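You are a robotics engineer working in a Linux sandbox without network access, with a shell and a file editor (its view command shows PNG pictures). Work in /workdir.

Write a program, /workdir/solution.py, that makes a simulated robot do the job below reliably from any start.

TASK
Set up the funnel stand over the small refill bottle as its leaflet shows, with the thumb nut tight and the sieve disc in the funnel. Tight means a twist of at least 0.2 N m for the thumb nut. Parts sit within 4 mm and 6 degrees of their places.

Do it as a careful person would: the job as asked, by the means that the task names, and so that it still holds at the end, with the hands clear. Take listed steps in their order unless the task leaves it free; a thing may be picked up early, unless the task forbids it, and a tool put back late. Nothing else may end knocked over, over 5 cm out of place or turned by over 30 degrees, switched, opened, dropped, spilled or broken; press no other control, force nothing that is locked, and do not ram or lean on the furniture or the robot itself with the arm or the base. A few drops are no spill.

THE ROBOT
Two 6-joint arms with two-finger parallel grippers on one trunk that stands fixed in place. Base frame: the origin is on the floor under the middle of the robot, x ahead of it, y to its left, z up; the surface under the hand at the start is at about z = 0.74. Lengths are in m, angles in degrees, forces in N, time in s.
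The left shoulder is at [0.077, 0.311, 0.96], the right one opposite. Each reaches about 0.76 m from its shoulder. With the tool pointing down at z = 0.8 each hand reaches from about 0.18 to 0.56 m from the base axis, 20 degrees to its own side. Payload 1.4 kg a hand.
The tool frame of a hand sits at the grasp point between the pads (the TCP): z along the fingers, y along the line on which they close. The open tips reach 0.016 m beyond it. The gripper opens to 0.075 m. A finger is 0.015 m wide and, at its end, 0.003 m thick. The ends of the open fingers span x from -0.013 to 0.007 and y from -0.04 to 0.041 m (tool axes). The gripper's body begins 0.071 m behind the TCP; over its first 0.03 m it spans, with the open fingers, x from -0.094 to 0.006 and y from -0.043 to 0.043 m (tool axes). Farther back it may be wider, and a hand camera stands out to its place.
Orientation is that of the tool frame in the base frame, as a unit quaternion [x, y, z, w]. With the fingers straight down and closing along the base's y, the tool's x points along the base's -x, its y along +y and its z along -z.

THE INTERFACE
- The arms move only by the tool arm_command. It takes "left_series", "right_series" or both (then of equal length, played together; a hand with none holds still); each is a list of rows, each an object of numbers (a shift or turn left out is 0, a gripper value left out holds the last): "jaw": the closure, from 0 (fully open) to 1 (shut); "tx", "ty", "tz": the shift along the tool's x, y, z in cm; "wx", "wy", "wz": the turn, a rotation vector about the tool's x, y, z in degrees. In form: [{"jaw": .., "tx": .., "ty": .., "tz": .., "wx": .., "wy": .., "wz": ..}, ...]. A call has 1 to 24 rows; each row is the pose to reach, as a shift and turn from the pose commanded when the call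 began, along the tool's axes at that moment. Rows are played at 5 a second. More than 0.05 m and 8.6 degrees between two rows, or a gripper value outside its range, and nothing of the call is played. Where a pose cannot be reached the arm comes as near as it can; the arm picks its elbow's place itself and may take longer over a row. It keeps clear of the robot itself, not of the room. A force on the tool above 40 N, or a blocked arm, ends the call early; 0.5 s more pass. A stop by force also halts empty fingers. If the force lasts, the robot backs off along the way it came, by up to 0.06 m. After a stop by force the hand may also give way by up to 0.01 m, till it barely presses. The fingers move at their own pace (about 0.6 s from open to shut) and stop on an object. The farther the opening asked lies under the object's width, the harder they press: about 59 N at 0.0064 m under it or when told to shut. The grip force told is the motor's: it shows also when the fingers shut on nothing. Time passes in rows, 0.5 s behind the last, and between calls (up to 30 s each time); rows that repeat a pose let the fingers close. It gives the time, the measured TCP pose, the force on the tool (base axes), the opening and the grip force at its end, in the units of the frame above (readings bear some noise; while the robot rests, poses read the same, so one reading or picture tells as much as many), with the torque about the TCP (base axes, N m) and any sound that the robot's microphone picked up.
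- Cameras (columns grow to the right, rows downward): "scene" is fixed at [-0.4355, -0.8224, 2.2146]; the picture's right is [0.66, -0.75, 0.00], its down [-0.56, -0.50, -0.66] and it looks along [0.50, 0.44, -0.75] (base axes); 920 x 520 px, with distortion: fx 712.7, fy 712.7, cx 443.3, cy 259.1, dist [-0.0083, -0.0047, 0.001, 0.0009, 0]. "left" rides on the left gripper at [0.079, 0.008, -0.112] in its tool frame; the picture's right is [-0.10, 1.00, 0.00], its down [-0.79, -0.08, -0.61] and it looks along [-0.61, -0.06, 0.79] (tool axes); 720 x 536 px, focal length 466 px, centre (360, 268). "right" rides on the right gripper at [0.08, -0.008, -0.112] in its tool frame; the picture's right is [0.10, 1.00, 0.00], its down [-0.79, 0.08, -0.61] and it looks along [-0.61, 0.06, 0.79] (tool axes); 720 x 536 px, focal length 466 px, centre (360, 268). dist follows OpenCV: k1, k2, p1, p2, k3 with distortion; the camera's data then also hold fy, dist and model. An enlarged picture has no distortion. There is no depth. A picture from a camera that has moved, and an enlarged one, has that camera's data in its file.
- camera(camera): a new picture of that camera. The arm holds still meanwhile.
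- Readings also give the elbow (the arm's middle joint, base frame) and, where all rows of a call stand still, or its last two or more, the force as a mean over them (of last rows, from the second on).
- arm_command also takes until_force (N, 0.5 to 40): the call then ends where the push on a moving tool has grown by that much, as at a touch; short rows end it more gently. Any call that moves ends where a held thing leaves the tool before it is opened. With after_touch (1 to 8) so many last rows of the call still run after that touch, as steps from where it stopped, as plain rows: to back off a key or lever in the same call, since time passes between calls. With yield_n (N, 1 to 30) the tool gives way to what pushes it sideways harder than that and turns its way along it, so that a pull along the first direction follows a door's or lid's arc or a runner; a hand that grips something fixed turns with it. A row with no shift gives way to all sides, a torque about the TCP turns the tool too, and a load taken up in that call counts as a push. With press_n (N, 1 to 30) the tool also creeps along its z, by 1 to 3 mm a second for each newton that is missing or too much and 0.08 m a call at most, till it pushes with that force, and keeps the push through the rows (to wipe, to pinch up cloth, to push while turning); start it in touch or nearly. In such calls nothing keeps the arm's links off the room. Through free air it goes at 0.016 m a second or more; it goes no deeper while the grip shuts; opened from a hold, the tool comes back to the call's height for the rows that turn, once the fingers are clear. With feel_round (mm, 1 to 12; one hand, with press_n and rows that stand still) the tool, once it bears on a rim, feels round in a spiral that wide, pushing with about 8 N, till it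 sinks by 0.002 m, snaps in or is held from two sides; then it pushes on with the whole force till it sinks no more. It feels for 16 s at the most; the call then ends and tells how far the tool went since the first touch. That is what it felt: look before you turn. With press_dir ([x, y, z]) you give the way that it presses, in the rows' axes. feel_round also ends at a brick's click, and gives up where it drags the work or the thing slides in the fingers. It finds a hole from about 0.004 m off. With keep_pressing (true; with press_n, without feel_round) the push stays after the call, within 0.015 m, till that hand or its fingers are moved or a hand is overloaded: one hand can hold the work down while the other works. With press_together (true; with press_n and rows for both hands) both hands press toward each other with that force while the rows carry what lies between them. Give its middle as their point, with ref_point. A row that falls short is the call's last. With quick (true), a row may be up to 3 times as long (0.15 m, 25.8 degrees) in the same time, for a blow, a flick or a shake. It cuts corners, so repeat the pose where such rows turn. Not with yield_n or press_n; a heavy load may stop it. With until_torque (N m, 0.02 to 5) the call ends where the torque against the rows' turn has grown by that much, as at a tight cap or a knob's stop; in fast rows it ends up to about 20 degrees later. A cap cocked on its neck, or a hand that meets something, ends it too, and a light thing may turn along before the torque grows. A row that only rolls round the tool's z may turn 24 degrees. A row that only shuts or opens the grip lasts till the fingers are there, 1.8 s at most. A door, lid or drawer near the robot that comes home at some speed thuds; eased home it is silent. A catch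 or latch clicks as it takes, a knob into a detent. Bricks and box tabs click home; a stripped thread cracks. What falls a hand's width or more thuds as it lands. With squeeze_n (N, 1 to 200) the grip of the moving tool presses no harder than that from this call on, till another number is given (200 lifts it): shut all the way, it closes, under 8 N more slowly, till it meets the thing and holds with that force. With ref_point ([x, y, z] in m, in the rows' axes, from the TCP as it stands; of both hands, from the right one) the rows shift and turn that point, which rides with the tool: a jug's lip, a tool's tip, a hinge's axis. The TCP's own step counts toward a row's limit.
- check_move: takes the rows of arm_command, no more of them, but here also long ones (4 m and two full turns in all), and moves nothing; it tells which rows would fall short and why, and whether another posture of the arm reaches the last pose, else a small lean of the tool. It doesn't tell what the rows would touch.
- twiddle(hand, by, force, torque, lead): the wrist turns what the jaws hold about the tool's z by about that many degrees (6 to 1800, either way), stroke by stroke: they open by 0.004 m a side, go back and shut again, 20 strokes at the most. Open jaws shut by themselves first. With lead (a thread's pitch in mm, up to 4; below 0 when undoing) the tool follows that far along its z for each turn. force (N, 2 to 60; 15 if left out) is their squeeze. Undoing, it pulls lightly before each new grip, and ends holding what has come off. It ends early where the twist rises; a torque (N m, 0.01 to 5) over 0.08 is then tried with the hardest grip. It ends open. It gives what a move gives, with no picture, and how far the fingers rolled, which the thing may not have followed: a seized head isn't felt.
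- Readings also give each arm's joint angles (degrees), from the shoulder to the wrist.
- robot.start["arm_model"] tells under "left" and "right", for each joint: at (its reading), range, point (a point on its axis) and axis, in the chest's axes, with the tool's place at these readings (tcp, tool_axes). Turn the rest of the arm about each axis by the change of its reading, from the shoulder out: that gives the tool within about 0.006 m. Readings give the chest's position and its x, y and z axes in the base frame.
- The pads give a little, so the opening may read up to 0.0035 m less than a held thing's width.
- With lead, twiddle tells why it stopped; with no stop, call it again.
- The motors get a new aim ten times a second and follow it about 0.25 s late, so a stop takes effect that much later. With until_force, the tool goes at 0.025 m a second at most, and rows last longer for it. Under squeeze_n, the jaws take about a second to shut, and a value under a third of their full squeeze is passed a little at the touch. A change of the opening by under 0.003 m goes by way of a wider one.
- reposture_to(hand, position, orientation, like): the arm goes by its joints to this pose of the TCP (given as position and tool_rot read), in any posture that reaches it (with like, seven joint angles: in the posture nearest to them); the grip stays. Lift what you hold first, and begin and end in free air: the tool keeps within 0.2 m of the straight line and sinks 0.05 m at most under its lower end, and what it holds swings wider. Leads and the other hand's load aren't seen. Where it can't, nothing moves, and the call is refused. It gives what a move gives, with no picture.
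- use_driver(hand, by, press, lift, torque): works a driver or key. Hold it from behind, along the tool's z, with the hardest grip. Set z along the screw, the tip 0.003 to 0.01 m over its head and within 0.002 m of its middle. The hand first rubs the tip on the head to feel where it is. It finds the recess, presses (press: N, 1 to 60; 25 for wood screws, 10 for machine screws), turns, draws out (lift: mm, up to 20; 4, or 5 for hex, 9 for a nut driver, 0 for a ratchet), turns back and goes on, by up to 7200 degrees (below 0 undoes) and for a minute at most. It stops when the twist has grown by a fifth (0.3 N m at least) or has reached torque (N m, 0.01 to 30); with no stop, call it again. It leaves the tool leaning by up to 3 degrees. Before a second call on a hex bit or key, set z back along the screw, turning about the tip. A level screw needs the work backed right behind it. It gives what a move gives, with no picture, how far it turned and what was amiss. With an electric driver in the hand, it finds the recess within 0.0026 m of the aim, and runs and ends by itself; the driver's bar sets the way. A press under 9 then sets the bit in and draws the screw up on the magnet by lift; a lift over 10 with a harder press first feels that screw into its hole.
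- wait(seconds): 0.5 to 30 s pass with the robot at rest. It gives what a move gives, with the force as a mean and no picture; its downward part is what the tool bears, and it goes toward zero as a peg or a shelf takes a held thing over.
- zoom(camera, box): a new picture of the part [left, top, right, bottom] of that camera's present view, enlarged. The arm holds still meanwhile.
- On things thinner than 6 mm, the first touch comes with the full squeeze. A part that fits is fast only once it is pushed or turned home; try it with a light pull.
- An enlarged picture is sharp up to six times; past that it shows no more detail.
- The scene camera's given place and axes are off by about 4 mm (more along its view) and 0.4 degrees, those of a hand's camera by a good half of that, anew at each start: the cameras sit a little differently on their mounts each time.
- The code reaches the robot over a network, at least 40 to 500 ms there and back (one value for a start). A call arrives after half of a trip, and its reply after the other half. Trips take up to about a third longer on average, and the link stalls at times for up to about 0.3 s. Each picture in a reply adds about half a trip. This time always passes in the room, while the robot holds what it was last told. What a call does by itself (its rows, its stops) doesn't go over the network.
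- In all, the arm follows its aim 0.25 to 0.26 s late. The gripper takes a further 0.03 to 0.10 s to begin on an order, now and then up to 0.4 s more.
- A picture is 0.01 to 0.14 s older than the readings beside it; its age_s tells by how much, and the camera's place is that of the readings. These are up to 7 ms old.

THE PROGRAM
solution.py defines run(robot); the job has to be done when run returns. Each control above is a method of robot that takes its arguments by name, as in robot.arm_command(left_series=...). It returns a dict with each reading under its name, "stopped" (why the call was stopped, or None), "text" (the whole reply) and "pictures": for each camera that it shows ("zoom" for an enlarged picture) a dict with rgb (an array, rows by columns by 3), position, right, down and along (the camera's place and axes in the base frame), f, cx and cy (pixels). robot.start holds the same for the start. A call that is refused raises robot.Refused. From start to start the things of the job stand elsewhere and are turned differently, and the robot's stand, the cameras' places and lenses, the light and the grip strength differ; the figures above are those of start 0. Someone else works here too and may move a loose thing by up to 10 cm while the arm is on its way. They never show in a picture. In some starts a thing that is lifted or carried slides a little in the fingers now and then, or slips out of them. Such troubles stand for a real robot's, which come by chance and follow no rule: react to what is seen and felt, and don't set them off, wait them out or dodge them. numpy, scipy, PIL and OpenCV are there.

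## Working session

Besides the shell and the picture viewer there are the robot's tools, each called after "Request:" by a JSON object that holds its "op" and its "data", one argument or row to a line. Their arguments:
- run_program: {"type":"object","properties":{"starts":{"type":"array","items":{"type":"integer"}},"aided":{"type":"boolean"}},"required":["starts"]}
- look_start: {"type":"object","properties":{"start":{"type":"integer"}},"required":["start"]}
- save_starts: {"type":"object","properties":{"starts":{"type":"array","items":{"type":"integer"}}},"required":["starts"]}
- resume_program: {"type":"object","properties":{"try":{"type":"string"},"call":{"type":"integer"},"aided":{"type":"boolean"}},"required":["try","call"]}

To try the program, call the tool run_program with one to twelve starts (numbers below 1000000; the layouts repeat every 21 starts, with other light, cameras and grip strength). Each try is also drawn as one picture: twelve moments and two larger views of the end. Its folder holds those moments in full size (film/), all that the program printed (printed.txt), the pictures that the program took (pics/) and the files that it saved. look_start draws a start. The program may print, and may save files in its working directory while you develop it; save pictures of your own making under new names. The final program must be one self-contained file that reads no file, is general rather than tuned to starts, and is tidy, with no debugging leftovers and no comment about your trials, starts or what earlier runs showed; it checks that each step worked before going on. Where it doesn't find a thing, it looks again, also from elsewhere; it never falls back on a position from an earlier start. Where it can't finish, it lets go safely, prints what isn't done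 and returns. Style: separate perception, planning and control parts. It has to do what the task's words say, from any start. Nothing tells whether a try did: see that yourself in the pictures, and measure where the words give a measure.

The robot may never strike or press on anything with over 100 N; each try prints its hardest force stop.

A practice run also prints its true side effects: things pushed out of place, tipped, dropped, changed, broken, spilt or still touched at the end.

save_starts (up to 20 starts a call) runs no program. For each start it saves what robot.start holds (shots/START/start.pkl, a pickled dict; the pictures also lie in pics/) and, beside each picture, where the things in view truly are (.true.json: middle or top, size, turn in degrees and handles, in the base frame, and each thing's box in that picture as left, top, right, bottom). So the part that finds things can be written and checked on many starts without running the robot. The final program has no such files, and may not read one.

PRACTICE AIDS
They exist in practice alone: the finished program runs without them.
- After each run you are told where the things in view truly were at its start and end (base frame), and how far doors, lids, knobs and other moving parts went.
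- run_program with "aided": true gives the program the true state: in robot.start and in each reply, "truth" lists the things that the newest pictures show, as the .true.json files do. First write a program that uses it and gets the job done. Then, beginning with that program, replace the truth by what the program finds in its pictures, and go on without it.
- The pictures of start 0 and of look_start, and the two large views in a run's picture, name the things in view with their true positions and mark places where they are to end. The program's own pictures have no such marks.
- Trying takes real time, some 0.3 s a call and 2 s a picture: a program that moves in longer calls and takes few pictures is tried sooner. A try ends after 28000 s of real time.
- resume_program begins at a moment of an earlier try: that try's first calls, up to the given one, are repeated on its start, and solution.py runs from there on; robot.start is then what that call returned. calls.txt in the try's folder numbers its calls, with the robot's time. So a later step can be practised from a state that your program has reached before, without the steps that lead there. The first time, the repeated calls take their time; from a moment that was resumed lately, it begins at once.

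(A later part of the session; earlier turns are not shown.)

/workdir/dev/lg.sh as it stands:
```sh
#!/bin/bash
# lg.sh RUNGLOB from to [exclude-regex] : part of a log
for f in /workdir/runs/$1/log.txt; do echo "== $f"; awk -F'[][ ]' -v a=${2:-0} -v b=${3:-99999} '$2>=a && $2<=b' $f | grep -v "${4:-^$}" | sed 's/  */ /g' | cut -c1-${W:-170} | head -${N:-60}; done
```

```bash
cd /workdir; W=200 N=30 dev/lg.sh '047_start326' 452 500 'carry|descended|left 0|right 0|scene 0| load '; W=200 N=34 dev/lg.sh '047_start327' 512 565 'carry|descended|left 0|right 0|scene 0| load '
```

```text
== /workdir/runs/047_start326/log.txt
[455 920s] right 0.79/0.62 0.83/0.84 [-0. 0.2 1.6 1.1 0.6 0.2] d65
[455 920s] gauge ring arm [-0.2 0.4 1.3 0.9 0.4 0.1] sd 2.5 T:[0.47, -0.098, 0.927] y-90.0 t0
[455 920s] ring [ 0.4 0.2 1.3 0.4 -0.9 0.1] T:[0.47, -0.098, 0.927] y-90.0 t0 T:[0.47, -0.04, 0.853] y-91.0 t0
[455 920s] MOVE cpu 59
[455 920s] TAKE funnel right 0 lean 45 cost 0.5 -> ring arm
[457 931s] MOVED funnel [0.4, 0.241, 0.779] -> [0.344, 0.288, 0.781] tilt 176 yaw -72.0 172.0
[458 931s] MOVED funnel [0.344, 0.288, 0.781] -> [0.346, 0.286, 0.779] tilt 180 yaw 172.0 172.0
[458 931s] examine funnel 0.90/1.00 0.90/1.00 ('at', [359.0, 289.0, 822.0], 'tilt', 180, 'd', [-53.9, 48.1, 83.1, -153.9, -93.2, -0.9]) T:[0.346, 0.286, 0.779] y172.0 t180 d66
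[458 931s] PRINT Setback: the funnel is not where it was.
[458 931s] MOVE cpu 61
[458 931s] TAKE funnel left 0 lean -22 cost 4.3 -> (array([ 0.3, -0.2, 0.8]), 103)
[463 980s] examine funnel 0.90/1.00 0.91/1.00 ('at', [355.0, 287.0, 820.0], 'tilt', 179, 'd', [-3.8, -2.1, -2.0, -0.4, 0.8, 0.0]) T:[0.346, 0.286, 0.779] y172.0 t180 d67
[465 982s] examine funnel 0.89/1.00 0.88/1.00 ('at', [355.0, 289.0, 820.0], 'tilt', 179, 'd', [-0.8, 1.7, 0.0, -0.4, -0.4, 0.0]) T:[0.346, 0.286, 0.779] y172.0 t180 d68
[468 986s] grip w 56.5 miss [ 0.5 0.7 -0.8] shift [ 0.6 0.6 0. 0. -0. -0. ]
[470 988s] load |89 |76 |74 |74 |55 |36 |36 [-0.7 -1. -1. -0.4 0.9 -0.2] w 56.5 d69
[474 999s] load |88 74 |83 68 |24 58 [-0.9 -1. -1.2 -0.2 -0.2 -0.1] w 56.5 d70
[479 1005s] descended [-0.4 -0. -0.2 0.3 -0.2 -0. ] lead [-0.1 1. 0.2 -0.1 0.3 0.1]
[480 1007s] carry 10 [-3.3 -1.3 1.8 0.1 -0.5 -0. ] M -0.06 w 56.5 
[481 1012s] carry 20 [-2.3 0.7 0.9 0.2 -0.5 -0. ] M 0.05 w 56.5 
[481 1012s] insert True
[485 1017s] examine funnel 0.48/1.00 0.58/1.00 ('at', [302.0, -202.0, 788.0], 'tilt', 102, 'd', [-7.8, 19.7, 1.7, -0.6, 0.3, -1.4]) T:[0.293, -0.242, 0.759] y-126.0 t69 d71
[485 1017s] MOVE cpu 117
[485 1017s] TAKE funnel right 0 lean -35 cost 2.0 -> ring arm
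[490 1035s] examine funnel 0.85/1.00 0.85/1.00 ('at', [305.0, -205.0, 746.0], 'tilt', 70, 'd', [3.2, -3.3, -42.1, -32.8, 2.0, -5.1]) T:[0.293, -0.242, 0.759] y-126.0 t69 d72
[490 1035s] PRINT Setback: the funnel is not where it was.
[490 1035s] MOVE cpu 118
[490 1035s] TAKE funnel right 0 lean -17 cost 1.0 -> ring arm
[492 1039s] examine funnel 0.79/0.93 0.78/0.93 ('at', [306.0, -205.0, 745.0], 'tilt', 69, 'd', [0.1, -0.0, -0.8, -0.3, 0.1, 0.2]) T:[0.293, -0.242, 0.759] y-126.0 t69 d73
[494 1041s] examine funnel 0.79/0.95 0.78/0.95 ('at', [306.0, -205.0, 745.0], 'tilt', 69, 'd', [0.3, -0.0, -0.0, 0.0, -0.0, -0.1]) T:[0.293, -0.242, 0.759] y-126.0 t69 d74
[498 1047s] grip w 56.0 miss [-0.2 0.2 0. ] shift [ 1.7 -0.4 0.6 -0.2 -0.3 -0.2]
== /workdir/runs/047_start327/log.txt
[512 1054s] examine funnel 0.82/0.40 0.83/0.40 ('at', [573.0, 213.0, 740.0], 'tilt', 0, 'd', [3.1, -2.4, -0.5, -0.2, 0.1, 0.0]) T:[0.568, 0.218, 0.779] y-42.0 t0 d72
[514 1055s] examine funnel 0.78/0.42 0.79/0.41 ('at', [578.0, 211.0, 740.0], 'tilt', 0, 'd', [5.5, -1.8, 0.2, -0.1, 0.1, 0.0]) T:[0.568, 0.218, 0.779] y-42.0 t0 d73
[516 1057s] examine funnel 0.81/0.45 0.83/0.45 ('at', [572.0, 213.0, 740.0], 'tilt', 1, 'd', [-6.3, 1.9, -0.1, 0.1, -0.1, -0.0]) T:[0.568, 0.218, 0.779] y-42.0 t0 d74
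[518 1058s] examine funnel 0.00/0.00 0.81/0.61 ('at', [574.0, 207.0, 741.0], 'tilt', 1, 'd', [1.5, -5.8, 0.6, 0.4, 0.3, 0.0]) T:[0.568, 0.218, 0.779] y-42.0 t0 d75
[519 1060s] PRINT Setback: the funnel is not where it was.
[519 1060s] MOVE cpu 65
[519 1060s] TAKE funnel left 0 lean 59 cost 1.2 -> ring arm
[521 1062s] examine funnel 0.86/0.50 0.83/0.46 ('at', [571.0, 216.0, 741.0], 'tilt', 0, 'd', [-2.4, 9.5, -0.0, -0.4, -0.4, -0.0]) T:[0.568, 0.218, 0.779] y-42.0 t0 d76
[523 1064s] examine funnel 0.14/0.47 0.00/0.00 NONE T:[0.568, 0.218, 0.779] y-42.0 t0 d77
[523 1064s] PRINT Setback: the funnel is not where it was.
[523 1064s] MOVE cpu 66
[528 1078s] find funnel 2 False False T:[0.568, 0.218, 0.779] y-42.0 t0
[530 1085s] find funnel 3 False False T:[0.568, 0.218, 0.779] y-42.0 t0
[532 1093s] find funnel 4 False False T:[0.568, 0.218, 0.779] y-42.0 t0
[536 1111s] find funnel 5 False False T:[0.568, 0.218, 0.779] y-42.0 t0
[539 1122s] find funnel 6 False False T:[0.568, 0.218, 0.779] y-42.0 t0
[541 1132s] find funnel 7 False False T:[0.568, 0.218, 0.779] y-42.0 t0
[544 1146s] find funnel 8 False False T:[0.568, 0.218, 0.779] y-42.0 t0
[548 1162s] find funnel 9 [568. 214. 739.] 0 T:[0.568, 0.218, 0.779] y-42.0 t0
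[550 1170s] examine funnel 0.81/0.85 0.81/0.85 ('at', [569.0, 215.0, 740.0], 'tilt', 0, 'd', [0.3, 0.6, 0.9, -0.2, -0.0, 0.0]) T:[0.568, 0.218, 0.779] y-42.0 t0 d78
[550 1170s] audit 10 [] [] ['0.77/0.45', '0.91/0.38', '0.00/0.00', '0.83/0.44', '0.00/0.00', '0.84/0.35', '0.91/0.20', '0.00/0.00', '0.00/0.00', '0.00/0.00', '0.21/0.19', '0.77/0.54', '0.00/0.00', '0.
[550 1170s] MOVE cpu 100
[550 1170s] TAKE funnel left 0 lean 60 cost 1.5 -> ring arm
[552 1176s] examine funnel 0.86/0.53 0.87/0.53 ('at', [570.0, 214.0, 741.0], 'tilt', 0, 'd', [1.9, -0.6, 1.0, 0.3, -0.1, -0.0]) T:[0.568, 0.218, 0.779] y-42.0 t0 d79
[554 1178s] examine funnel 0.17/0.67 0.00/0.00 NONE T:[0.568, 0.218, 0.779] y-42.0 t0 d80
[554 1178s] PRINT Setback: the funnel is not where it was.
[554 1178s] MOVE cpu 101
[559 1192s] find funnel 2 False False T:[0.568, 0.218, 0.779] y-42.0 t0
[562 1206s] find funnel 3 False False T:[0.568, 0.218, 0.779] y-42.0 t0
[564 1215s] find funnel 4 False False T:[0.568, 0.218, 0.779] y-42.0 t0
```

```bash
cd /workdir && ls dev/src && wc -l dev/src/* solution.py && cat dev/build.sh && diff -rq dev/src tmp/src_047 && echo same && grep -n "MOST_SKEW\|POST_RETURN\|MOST_ALIGNMENTS" dev/src/*
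```

```text
10_geometry.py
20_parts.py
30_vision.py
32_finding.py
35_rig.py
40_workplace.py
50_planning.py
52_looks.py
55_transfers.py
60_control.py
65_contact.py
70_handling.py
80_job.py
   252 dev/src/10_geometry.py
   305 dev/src/20_parts.py
   206 dev/src/30_vision.py
   167 dev/src/32_finding.py
   122 dev/src/35_rig.py
   234 dev/src/40_workplace.py
   151 dev/src/50_planning.py
    86 dev/src/52_looks.py
   189 dev/src/55_transfers.py
   128 dev/src/60_control.py
   123 dev/src/65_contact.py
   346 dev/src/70_handling.py
    86 dev/src/80_job.py
  2395 solution.py
  4790 total
#!/bin/bash
# usage: dev/build.sh [extra files...]  -> solution.py and dev/sol.py
cd /workdir; cat dev/src/*.py > dev/sol.py; cat dev/sol.py "$@" > solution.py; python3 -m py_compile solution.py
same
dev/src/70_handling.py:7:MOST_SKEW = 1.1 * DEG       # of the ring arm, which has play on the post; the ring moves 1.7 mm with each degree
dev/src/70_handling.py:9:POST_RETURN = 0.7 * DEG     # how far the post comes back from there once it is loaded
dev/src/70_handling.py:322:        skew = gap(frame, home)[5] + POST_RETURN
dev/src/70_handling.py:323:        if abs(skew) < MOST_SKEW:
dev/src/80_job.py:7:MOST_MOVES, MOST_SETBACKS, MOST_ALIGNMENTS = 70, 14, 3
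dev/src/80_job.py:55:        elif self.undone[0] is FUNNEL and not self.straight and self.alignments < MOST_ALIGNMENTS:
```

```bash
cd /workdir && cat dev/src/80_job*
```

```text
# ======================================================================================
# The job
# ======================================================================================

MOST_MOVES, MOST_SETBACKS, MOST_ALIGNMENTS = 70, 14, 3


class Job:
    def __init__(self, robot):
        self.handling = Handling(robot)
        self.place, self.arms = self.handling.place, self.handling.arms.values()
        self.last_place, self.sought = None, set()
        self.setbacks, self.alignments, self.straight, self.checked = 0, 0, False, False

    @property
    def undone(self):
        return [part for part in STAND_SEATS if part not in self.place.mounted]

    def park_loads(self):
        for arm in self.arms:
            if arm.load:
                self.handling.park(arm)

    def release_loads(self):
        for arm in self.arms:
            if arm.load:
                self.handling.set_down(arm)

    def mount(self, part):
        """Move a part onto the stand, or a step of the way; or else move aside what hinders that."""
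        part, transfer = plan_step(self.place, part, 0.4 * np.clip(self.setbacks - 1, 0, 8))
        self.last_place = self.place.loose[part][:3, 3]
        if transfer is None:
            del self.place.loose[part]
            raise Setback(f"there is no way to take the {part.name}")
        self.handling.move(part, transfer)

    def move(self):
        """Do the next thing that brings the job on."""
        missing = set(self.place.missing)
        self.sought &= missing
        if self.handling.unexplored:
            self.handling.survey()
        elif not self.undone:
            for part in self.handling.check_stand():
                print(f"The {part.name} does not show in its place.")
            self.checked = not self.undone
        elif missing - self.sought or self.undone[0] in missing:
            self.sought = missing
            self.handling.search(self.last_place)
        elif any(arm.load for arm in self.arms):
            self.park_loads()
        elif self.undone[0] is FUNNEL and not self.straight and self.alignments < MOST_ALIGNMENTS:
            self.alignments += 1
            self.straight = self.handling.align_ring()
        else:
            self.mount(self.undone[0])

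    def attempt(self, step):
        try:
            step()
        except Exception as trouble:
            print(f"Setback: {trouble}.")
            self.setbacks += 1

    def do(self):
        for _ in range(MOST_MOVES):
            left = len(self.undone)
            if self.checked or self.setbacks == MOST_SETBACKS:
                break
            self.attempt(self.move)
            if len(self.undone) < left:
                self.setbacks = 0
        for step in (self.park_loads, self.release_loads, self.handling.rest):
            self.attempt(step)


def run(robot):
    job = Job(robot)
    job.do()
    if job.undone:
        print("Not in place: " + ", ".join(part.name for part in job.undone) + ".")
    else:
        print("The funnel stand is set up.")
```

```bash
cd /workdir && cat dev/src/70_handling.py
```

```text
# ======================================================================================
# Control: looking around, taking parts and putting them down
# ======================================================================================

MOST_SKEW = 1.1 * DEG       # of the ring arm, which has play on the post; the ring moves 1.7 mm with each degree
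POST_PLAY = 2.5 * DEG       # in its socket; tightening the nut leaves the post at the clockwise end of it
POST_RETURN = 0.7 * DEG     # how far the post comes back from there once it is loaded


class Handling:
    def __init__(self, robot):
        self.rig = Rig(robot.start)
        self.arms = {side: Arm(robot, self.rig, side) for side in SIDES}
        self.place = Workplace(robot, self.rig, self.arms)
        self.unexplored, self.rng = UNEXPLORED, np.random.default_rng(0)

    def space(self, arm, width=None, load=True, but=()):
        partner = self.arms[other(arm.side)]
        obstacles = obstacles_in(self.place, *but) + arm_obstacles(self.rig, partner.side, partner.tool)
        obstacles += self.unexplored
        return Space(self.rig, arm.side, obstacles, arm.width if width is None else width, arm.load if load else None)

    def take_route(self, arm, tool, width=None):
        space = self.space(arm, max(arm.width, width or 0))
        for wanted in (0.03, 0.015, 0.006):
            route = space.route(arm.tool, tool, wanted)
            if route is not None:
                return arm.travel(route, width)
        raise Blocked(f"there is no free way for the {arm.side} arm")

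    def go(self, arm, tool, width=None):
        """Take an arm through free air; the partner makes room if need be."""
        partner = self.arms[other(arm.side)]
        try:
            self.take_route(arm, tool, width)
        except Blocked:
            if partner.load or self.at_rest(partner):
                raise
            self.take_route(partner, self.resting(partner))
            self.take_route(arm, tool, width)

    def resting(self, arm):
        return self.rig.links(arm.side, RESTING_JOINTS[arm.side])[2]

    def at_rest(self, arm):
        return norm(gap(self.resting(arm), arm.tool)[:3]) < 0.03

    def rest(self, *arms):
        for arm in arms or self.arms.values():
            if not self.at_rest(arm):
                self.go(arm, self.resting(arm))

    def looks(self, plan):
        """Views from pairs of hand and tool pose, as far as these can be reached."""
        for side, tool in plan:
            self.rest(self.arms[other(side)])
            if self.space(self.arms[side]).route(self.arms[side].tool, tool, 0.015) is not None:
                with suppress(Setback):
                    self.go(self.arms[side], tool, 0)
                yield self.place.view(side)

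    def looks_at(self, point, count):
        """Views of a point from above, up to count with each free hand, the nearer one first."""
        arms = sorted((arm for arm in self.arms.values() if not arm.load), key=lambda arm: -point[1] * SIDES[arm.side])
        return self.looks((arm.side, tool) for arm in arms for tool in circling_looks(self.space(arm), point, count))

    def survey(self):
        """Look over the table, correct the readings by the base, and find the things in what was seen."""
        self.rig.forget_base()
        self.rest()
        views = [self.place.view("scene")]
        plan = searching_looks([self.space(arm) for arm in self.arms.values()], None, 12, self.rng)
        views += self.looks(sorted(plan[:8], key=lambda look: look[0]))
        if not self.place.sight_base(*views) and not any(map(self.place.sight_base, self.looks(plan[8:]))):
            raise Setback("the stand's base was not found")
        for side in reversed(SIDES):
            self.rest(self.arms[other(side)])
            plan = circling_looks(self.space(self.arms[side]), self.rig.base[:3, 3] + 0.02 * Z, 7)
            good = 0
            for view in self.looks((side, tool) for tool in plan):
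                views.append(view)
                good += self.place.sight_base(view)
                if good == 4:
                    break
            if good < 2:
                raise Setback(f"the {side} camera did not show the base well")
        views = [self.place.corrected(view) for view in views]
        for part in self.place.missing:
            self.place.find(part, views)
        self.rest()
        self.unexplored = []

    def search(self, focus):
        """Look for the missing things from above, from one place after the other."""
        self.rest()
        self.unexplored = UNEXPLORED
        try:
            views = [self.place.view("scene")]
            spaces = [self.space(arm) for arm in self.arms.values() if not arm.load]
            for view in self.looks(searching_looks(spaces, focus, 10, self.rng)):
                views.append(view)
                for part in self.place.missing:
                    if self.place.find(part, views, fallen=bool(part.grips)):
                        views += self.inspect(part)
                if not self.place.missing:
                    return self.place.audit(views)
        finally:
            self.unexplored = []
        raise Setback("not found: " + ", ".join(part.name for part in self.place.missing))

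    def inspect(self, part):
        """Make sure of a thing by a look from nearby, with a free hand. Returns the views that it went by."""
        for view in self.looks_at(carry(self.place.loose[part], part.shape.middle), 2):
            if Outline(part.shape, self.place.loose[part], view, self.place.screens(part)).share > 0.5:
                self.place.examine(part, view)
                return [view]
        return []

    def watch(self, arm, point):
        """Bring a hand's camera to where it sees what the other hand does at a point."""
        space, partner = self.space(arm), self.arms[other(arm.side)]
        for tool in watching_looks(space, arm.tool, point, partner.tool, obstacles_in(self.place))[:5]:
            route = space.route(arm.tool, tool)
            if route is not None:
                return arm.travel(route)

    def side_views(self, arm, point):
        """Enlarged views of a point from the partner hand and the scene camera, as far as they show it."""
        return list(filter(None, (self.place.zoom(camera, point, 0.15) for camera in (other(arm.side), "scene"))))

    def approach(self, arm, part, transfer):
        """Bring the open hand near a part, looking until two views agree on its pose. Returns that pose."""
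        place, frame = self.place, transfer.start
        self.rest(self.arms[other(arm.side)])
        self.go(arm, frame @ transfer.hold @ BACK_OFF, transfer.grip.opening * MM)
        for looks in range(5):
            view = place.view(arm.side)
            place.examine(part, view)
            if not looks:
                place.review(view, frame[:3, 3], part)
            if part not in place.loose or not part.near(place.loose[part], transfer.start, 20, 12):
                break
            before, frame = frame, part.nearest(place.loose[part], transfer.start)
            if looks and part.near(frame, before, 3, 3):
                return frame
            tools = frame @ transfer.hold @ pose(np.outer([0, 0.02, 0.04], -Z))
            if np.isinf(self.space(arm, but=[part]).strain(tools)).any():
                raise Setback(f"there is no room to grip the {part.name}")
            arm.line(tools[-1], 0.01)
        raise Setback(f"the {part.name} is not where it was")

    def grasp(self, part, transfer):
        """Go to a part, see where it is now and grip it. Returns the arm."""
        arm, grip = self.arms[transfer.side], transfer.grip
        frame = self.approach(arm, part, transfer)
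        tool = frame @ transfer.hold
        try:
            for back in (0.02, 0):
                arm.line(tool @ pose(-back * Z), 0.01)
            arm.settle(tool)
            arm.grip(0, part.squeeze)
            if not grip.fits(arm.width):
                raise Setback(f"the fingers did not close well on the {part.name}")
        except Setback:
            self.let_go(arm, grip)
            raise
        arm.take(part, grip, replace(self.place.whereabouts(part), frame=frame))
        del self.place.loose[part]
        return arm

    def lift(self, arm):
        """Raise the part in a hand until it is seen to be well clear of where it was, or else put it back."""
        load, start = arm.load, arm.tool
        for _ in range(3):
            missing = load.origin.hover - height_over(arm, load.origin.frame) * MM
            if missing < 0.008:
                break
            arm.line(shifted(arm.tool, missing * Z))
            view = self.place.check_load(arm)
            stuck = load.origin.seat.receiver is HOLDER and self.place.carries_holder(arm, start, view)
            if stuck or not load.grip.fits(arm.width):
                sink(arm, shifted(arm.held, -height_over(arm, load.origin.frame) * MM * Z), 0, 4)
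                self.place.loose[load.part] = load.origin.frame
                self.let_go(arm, load.grip)
                raise Setback(f"the {load.part.name} " + ("took the holder along" if stuck else "slid off its grip"))

    def move(self, part, transfer):
        """Take a part and leave it in the transfer's berth. A nut that is on its stud is only turned."""
        arm, stud = self.grasp(part, transfer), self.place.berth(STAND_SEATS[NUT])
        if part is NUT and NUT.near(arm.held, stud.frame, THREAD_START + 4, 10):
            self.leave(arm, replace(stud, frame=NUT.nearest(stud.frame, arm.held)))
        else:
            self.lift(arm)
            self.put(arm, [transfer.berth])

    def let_go(self, arm, grip):
        """Take the strain off the hand, open it and draw it back."""
        arm.load = None
        arm.follow([arm.tool])
        arm.grip(grip.opening * MM)
        arm.line(plan_retreat(self.space(arm), arm.tool))

    def set_down(self, arm):
        """For a part that has no berth to go to: lower it until something bears it, and let go."""
        height = carry(arm.held, part_balls(arm.load.part)[:, :3])[:, 2].min() - TABLE
        sink(arm, shifted(arm.held, -height * Z), 0, 8)
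        self.let_go(arm, arm.load.grip)

    def park(self, arm):
        """Leave the part in a hand off the stand, in the safest way that works. Its hold is measured anew for each."""
        for berths in refuges(self.place, arm):
            try:
                self.place.check_load(arm, self.side_views(arm, carry(arm.held, arm.load.part.shape.middle)))
                return self.put(arm, berths)
            except Setback:
                if not arm.load:
                    raise
        self.set_down(arm)

    def hover(self, arm, berths):
        """Bring the held part over the easiest of the berths and measure where it is in relation to that."""
        place, part = self.place, arm.load.part
        for _ in range(4):
            space = Space(self.rig, arm.side, obstacles_in(place), arm.load.grip.opening * MM)
            berth = plan_putting(space, arm.tool, arm.load, place.current(berths))
            if berth is None:
                raise Setback(f"the {part.name} cannot be put there as it is held")
            berths, receiver, above = [berth], berth.seat.receiver, shifted(berth.frame, berth.hover * Z)
            if not receiver:
                self.rest(self.arms[other(arm.side)])
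            self.go(arm, above @ inv(arm.load.frame))
            arm.settle(above @ inv(arm.load.frame), 3 * MM, 2)
            point = shifted(above, -berth.seat.spare / 3 * MM * Z)[:3, 3]
            if receiver:
                self.watch(self.arms[other(arm.side)], point)
            witnesses = self.side_views(arm, point)
            view = place.check_load(arm, witnesses)
            if receiver:
                frame, doubt = place.gauge(part, arm.held, receiver, [view, *witnesses])
                if np.isinf(doubt):
                    place.find_receiver(receiver, [view, place.view(other(arm.side)), place.view("scene")])
                    continue
                arm.load.frame = inv(arm.tool) @ frame
            if part.near(arm.held, above, 12, 6):
                return berth
        raise Setback(f"the {part.name} could not be lined up with its place")

    def insert(self, arm, berth):
        """Lower the held part into a berth. Returns whether it went home."""
        part, entry = arm.load.part, berth.seat.entry
        if part is POST and entry:
            mouth = shifted(berth.frame, entry * MM * Z)
            enter_by_corner(arm, mouth, easiest_corner(self.space(arm, load=False), mouth, arm.load))
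        else:
            narrows = berth.seat.narrows
            heights = np.r_[np.arange(entry + 5, narrows + 20, -15), narrows + np.array([14, 10, 7, 4, 2])]
            descend(arm, berth.frame, heights)
        if berth.seat.stroke:
            return sink(arm, berth.frame, 8, 3)
        return sink(arm, berth.frame, 0, np.clip(entry / 2, 2.2, 4) if entry else 8)

    def put(self, arm, berths):
        """Leave the held part in one of the berths."""
        for _ in range(3):
            berth = self.hover(arm, berths)
            if self.insert(arm, berth):
                return self.leave(arm, berth)
            arm.follow([arm.tool])
            arm.line(shifted(berth.frame, berth.hover * Z) @ inv(arm.load.frame), 0.01)
        raise Setback(f"the {arm.load.part.name} would not go into its place")

    def leave(self, arm, berth):
        """Let go of a part that is in its berth, the nut after screwing it down, and see that it is there."""
        part, grip, tight = arm.load.part, arm.load.grip, True
        try:
            if berth.seat.stroke:
                self.rest(self.arms[other(arm.side)])
                ends = stroke_ends(self.space(arm, 0.04, False), berth.frame, arm.load)
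                tight = Screwing(arm, self.place, berth.frame, *ends).drive()
        finally:
            self.place.loose[part] = berth.frame
            self.let_go(arm, grip)
        view = self.place.view(arm.side)
        if berth.seat is STAND_SEATS[part]:
            self.confirm(arm, part, berth, view, tight)
        else:
            self.place.examine(part, view)

    def confirm(self, arm, part, berth, view, tight):
        """Count a part as mounted if the cameras show it in its place on the stand, if need be from above."""
        point = berth.frame[:3, 3] + 0.01 * Z
        if berth.seat.stroke:
            self.watch(self.arms[other(arm.side)], point)
        views = self.side_views(arm, point)
        for view in itertools.chain([view], self.looks_at(point, 1)):
            views.insert(0, view)
            frame, doubt = self.place.gauge(part, berth.settled, berth.seat.receiver, views, belief(3, 3))
            if np.isfinite(doubt):
                break
        del self.place.loose[part]
        if np.isinf(doubt):
            raise Setback(f"the {part.name} does not show in its place")
        if not tight or not part.near(frame, berth.settled, *berth.seat.limits):
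            self.place.loose[part] = frame
            raise Setback(f"the {part.name} does not sit right")
        self.place.mounted.append(part)

    def ring_pose(self):
        """The mounted ring arm's pose in relation to the base, by a look from above."""
        home = self.place.things[RING_ARM]
        for view in self.looks_at(carry(home, [0.06, 0, -0.06]), 3):
            frame, doubt = self.place.gauge(RING_ARM, home, BASE, [view], belief(3, [2, 2, 5]))
            if np.isfinite(doubt) and Outline(RING_ARM.shape, frame, view, self.place.screens(RING_ARM)).share > 0.6:
                return frame
        raise Setback("the ring arm does not show well from above")

    def align_ring(self):
        """Returns whether the ring is over the bottle. If not, its arm is turned back, and the nut is due again."""
        place, home, frame = self.place, self.place.things[RING_ARM], self.ring_pose()
        skew = gap(frame, home)[5] + POST_RETURN
        if abs(skew) < MOST_SKEW:
            return True
        transfer = plan_transfer(self.rig, RING_ARM, Berth(frame), [Berth(home)], [], obstacles_in(place, RING_ARM), 0)
        if transfer is None:
            raise Setback("there is no way to turn the ring arm straight")
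        place.unmount(RING_ARM, frame)
        try:
            arm = self.grasp(RING_ARM, transfer)
            place.unmount(NUT)
            try:
                twist(arm, home[:3, 3], POST_PLAY - skew if skew < 0 else -skew)
            finally:
                place.loose[RING_ARM] = home
                self.let_go(arm, transfer.grip)
        finally:
            place.loose.pop(RING_ARM, None)
            place.mounted.append(RING_ARM)
        return False

    def check_stand(self):
        """Look the stand over from two sides. Returns the parts that show neither in their places nor elsewhere."""
        views = list(self.looks_at(carry(self.rig.base, [0, 0, 0.12]), 1))
        self.rest()
        return self.place.audit([*views, self.place.view("scene")])
```

```bash
cd /workdir && cat dev/src/40_workplace.py
```

```text
# ======================================================================================
# Perception: what stands where
# ======================================================================================

ROUGHLY = belief(30, 6)
MOST_SHIFT = 0.14       # a thing that seems to have gone farther is searched for anew, from more than one side
SWINGS = 0, 10, -10, 20, -20, 32, -32       # degrees by which a held part may have turned about the pads


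class Workplace:
    """What is known about the things, and the looks that keep it up to date. It moves nothing."""

    def __init__(self, robot, rig, arms):
        self.robot, self.rig, self.arms = robot, rig, arms
        self.cameras = {name: View(name, picture) for name, picture in robot.start["pictures"].items()}
        self.loose, self.mounted, self.table_colours = {}, [], {}

    @property
    def things(self):
        """The pose of each thing that is known to be on the table or on the stand."""
        base = {} if self.rig.base is None else {BASE: self.rig.base}
        return {**base, **self.loose, **{part: self.berth(STAND_SEATS[part]).frame for part in self.mounted}}

    @property
    def missing(self):
        known = [*self.things, *(arm.load.part for arm in self.arms.values() if arm.load)]
        return [part for part in THINGS if part not in known]

    def berth(self, seat):
        root = self.loose[HOLDER] if seat.receiver is HOLDER else self.rig.base
        return Berth(root @ pose([seat.x * MM, 0, seat.z * MM]), seat)

    def berths(self, part, seats=(STAND_SEATS, HOLDER_SEATS)):
        """The part's seats, as far as what is to receive it is there."""
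        ready = [BASE, *self.mounted] + [HOLDER] * (HOLDER in self.loose)
        return [self.berth(places[part]) for places in seats if part in places and places[part].receiver in ready]

    def current(self, berths):
        """These berths as things stand now, for the base or the holder may have been moved."""
        return [self.berth(berth.seat) if berth.seat.receiver else berth for berth in berths
                if berth.seat.receiver in (None, *self.things)]

    def unmount(self, part, frame=None):
        """Count a part as loose again, by default just where it is."""
        self.loose[part] = self.things[part] if frame is None else frame
        self.mounted.remove(part)

    def whereabouts(self, part):
        """The berth that a loose part is in."""
        frame = self.loose[part]
        for berth in self.berths(part):
            offset = frame[:3, 3] - berth.frame[:3, 3]
            if norm(offset[:2]) < 0.02 and offset[2] > -0.01:
                return Berth(frame, replace(berth.seat, entry=max(0, berth.seat.entry - offset[2] / MM), stroke=0))
        return Berth(frame)

    def others(self, *but):
        return {part: frame for part, frame in self.things.items() if part not in but}

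    def screens(self, *but):
        return [(part.shape, frame) for part, frame in self.others(*but).items()]

    def corrected(self, view):
        """Give a view the best known poses of its camera and of the hands."""
        view.frame = self.rig.true_camera(view.camera, view.told)
        view.screens = [(PLATFORM_SHAPE, pose([0.01, 0, 0]))]
        for side, reading, width in view.hands:
            joints = self.rig.links(side, joints_for(side, reading))[0]
            view.screens += [(hand_shape(width), self.rig.true_tool(side, reading))]
            view.screens += [limb_shape(joints[i], joints[i + 1]) for i in (1, 2, 3)]
        return view

    def picture(self, camera, picture):
        view = View(camera, picture)
        view.hands = [(arm.side, arm.reading, arm.width) for arm in self.arms.values()]
        colour = table_colour(self.corrected(view), self.screens())
        view.table_colour = self.table_colours[camera] = self.table_colours.get(camera) if colour is None else colour
        return view

    def view(self, camera):
        return self.picture(camera, self.robot.camera(camera=camera)["pictures"][camera])

    def zoom(self, camera, point, size):
        """An enlarged view of about size metres around a point; None if that is out of the picture."""
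        whole = self.cameras[camera]
        whole.frame = (self.arms[camera].tool @ self.rig.lens(camera) if camera in SIDES
                       else self.rig.true_camera(camera, whole.told))
        middle = whole.pixels(point)
        if (middle < 0).any() or (middle > whole.size).any():
            return None
        half = whole.size * np.clip(size * whole.scale(point) / whole.size[1], 1 / 6, 1) / 2
        middle = np.clip(middle, half, whole.size - half)
        box = np.r_[middle - half, middle + half].astype(int).tolist()
        return self.picture(camera, self.robot.zoom(camera=camera, box=box)["pictures"]["zoom"])

    def sight_base(self, *views):
        """Correct the readings by views of the base, the clearest first. Returns how many of them show it well."""
        rig, fits, before = self.rig, {}, len(self.rig.sightings)
        for view in views:
            frame = locate(BASE, [self.corrected(view)], {}, [] if rig.base is None else [rig.base], ROUGHLY)
            if frame is not None:
                fits[view] = fit(BASE.shape, frame, view, belief(10, 2))
        for view, found in sorted(fits.items(), key=lambda item: -item[1].evidence):
            agrees = rig.base is None or BASE.near(found.frame, rig.base, 90, 15)
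            if agrees and found.score > 0.57 and found.share > 0.6:
                rig.use_base(view, found)
        return len(rig.sightings) - before

    def find(self, part, views, fallen=False):
        """Look for a thing in views; if it was known, only around where it was. Returns whether they show it."""
        before, middle = [self.loose[part]] if part in self.loose else [], part.shape.middle
        guesses = [berth.frame for berth in self.berths(part)] + before
        frame = locate(part, views, self.others(part), guesses, fallen=fallen)
        if frame is None or any(norm(carry(frame, middle) - carry(old, middle)) > MOST_SHIFT for old in before):
            return False
        self.loose[part] = frame
        return True

    def find_receiver(self, part, views):
        """Look anew for the holder or the base, when a part that is to receive another is not where it was."""
        if part is HOLDER:
            if not self.find(HOLDER, views):
                del self.loose[HOLDER]
            return
        frame = locate(BASE, views, self.loose, [self.rig.base], ROUGHLY)
        if frame is not None and not BASE.near(frame, self.rig.base, 6, 2):
            self.rig.base = nearest_rest(BASE, frame)

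    def audit(self, views):
        """Unmount the parts that the views show to be out of their places. Returns those that they show nowhere."""
        unseen = []
        for part in list(self.mounted):
            home, screens = self.things[part], self.screens(part)
            fits = {view: fit(part.shape, home, view, belief(3, 2), screens, 0.008) for view in views}
            showing = [view for view in views if fits[view].share > 0.3]
            if showing and all(fits[view].score < 0.48 for view in showing):
                frame = locate(part, views, self.others(part), [home], fallen=True)
                doubt = 12 if any(view.camera in SIDES for view in showing) else 30
                if frame is None:
                    unseen.append(part)
                elif not part.near(frame, home, doubt, doubt):
                    self.unmount(part, frame)
        return unseen

    def review(self, view, point, but):
        """Bring up to date what lies around a point, since anything may have been moved."""
        for part, frame in list(self.loose.items()):
            if part not in (LEAFLET, but) and norm(frame[:2, 3] - point[:2]) < 0.25:
                screens = self.screens(part)
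                found = fit(part.shape, frame, view, ON_TABLE, screens, 0.012)
                if found.score > 0.6 and found.share > 0.25 and has_colour(part, found.frame, view, screens):
                    continue
                if not self.find(part, [view]) and found.share > 0.7 and found.score < 0.4:
                    del self.loose[part]

    def measure(self, part, view):
        """Improve a loose part's pose by a close view. Returns whether the view shows it about there."""
        screens = self.screens(part)
        fits = [fit(part.shape, self.loose[part], view, prior, screens, 0.01) for prior in (ON_TABLE, ANYHOW)]
        found = fits[int(fits[1].score > fits[0].score + 0.06)]
        if part.reversible:
            found = rightly_ended(part, found, view, screens)
        if found.share < 0.2 or found.score < (0.52 if has_colour(part, found.frame, view, screens) else 0.67):
            return False
        sightings = [(found.frame, trust(part, view, found))]
        supports = [(berth.frame, belief([3, 3, 2], [1.5, 1.5, 5])) for berth in self.berths(part)]
        supports += [(nearest_rest(part, found.frame), belief([20, 20, 2], [0.7, 0.7, 20])), (found.frame, ANYHOW)]
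        support = next(pair for pair in supports if discord(part, *pair, sightings) < 30)
        self.loose[part] = fused(part, *support, sightings)[0]
        return True

    def examine(self, part, view):
        """Measure a loose part wherever a close view shows it; if it does not, the part is forgotten."""
        if part in self.loose and self.measure(part, view):
            return
        if part in HOLDER_SEATS:
            self.find(HOLDER, [view])
        if not (self.find(part, [view]) and self.measure(part, view)):
            self.loose.pop(part, None)

    def check_load(self, arm, witnesses=()):
        """Measure with a hand's own camera how its part sits in the fingers, where it may have slid or swung.

        Witnesses are views from the side. They choose between poses that look alike from the hand.
        """
        view, part, axes, screens = self.view(arm.side), arm.load.part, arm.tool[:3, :3], self.screens()
        pads = carry(arm.tool, arm.load.grip.depth * MM * Z)

        def best_of(guesses):
            best, most = None, -np.inf
            for guess in guesses:
                own = fit(part.shape, guess, view, belief([5, 1, 5], [1.5, 5, 1.5], axes), screens, 0.015)
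                fits = [own, *(fit(part.shape, own.frame, side, belief(4, 1), screens, 0.01) for side in witnesses)]
                evidence, length = np.sum([(found.evidence, found.length) for found in fits], 0)
                if evidence > most + 0.06 * length:
                    best, most = (guess, own), evidence
            return best

        play = carry(arm.held, part.shape.faces.reshape(-1, 3))[:, 2].max() - pads[2]
        guess, found = best_of(shifted(arm.held, -slip * Z) for slip in np.arange(0, max(play, MM), 0.012))
        if found.score < (0.68 if witnesses else 0.45):
            guess, found = best_of(pivoted(guess, pads, axes[:, 1] * swing * DEG) for swing in SWINGS)
        if found.score > 0.52:
            sightings = [(found.frame, trust(part, view, found))]
            arm.load.frame = inv(arm.tool) @ fused(part, guess, belief([3, 0.7, 3], [1, 2.5, 1], axes), sightings)[0]
        return view

    def carries_holder(self, arm, start, view):
        """Whether a view shows that the holder has come along with a hand since that had the pose start."""
        frame = arm.tool @ inv(start) @ self.loose[HOLDER]
        found = fit(HOLDER.shape, frame, view, belief(4, 2), [(arm.load.part.shape, arm.held)], 0.01)
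        return found.score > 0.62 and found.evidence > 15

    def gauge(self, part, expected, receiver, views, prior=belief(4, 2)):
        """Where a part is in relation to the one that receives it, and the largest uncertainty of its place.

        Both are fitted in the same views, so that the cameras' errors cancel.
        """
        home, sightings = self.things[receiver], []
        for view in views:
            reach = 0.016 if view.camera == "scene" else 0.008
            anchor = fit(receiver.shape, home, view, belief(4, 0.5),
                         self.screens(receiver, part) + [(part.shape, expected)], reach)
            drift = receiver.nearest(anchor.frame, home) @ inv(home)
            screens = [(shape, drift @ frame) for shape, frame in self.screens(part)]
            found = fit(part.shape, drift @ expected, view, prior, screens, 0.008)
            if min(anchor.score, found.score) > 0.48 and min(anchor.share, found.share) > 0.1:
                anchored = seen_at(trust(receiver, view, anchor), home[:3, 3] - expected[:3, 3]) + belief(4, 0.5)
                sightings.append((inv(drift) @ found.frame, loosened(trust(part, view, found), anchored)))
        sightings = agreeing(part, expected, prior, sightings)
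        frame, information = fused(part, expected, prior, sightings)
        return frame, np.sqrt(np.linalg.eigvalsh(inv(information)[:3, :3]).max()) if sightings else np.inf
```

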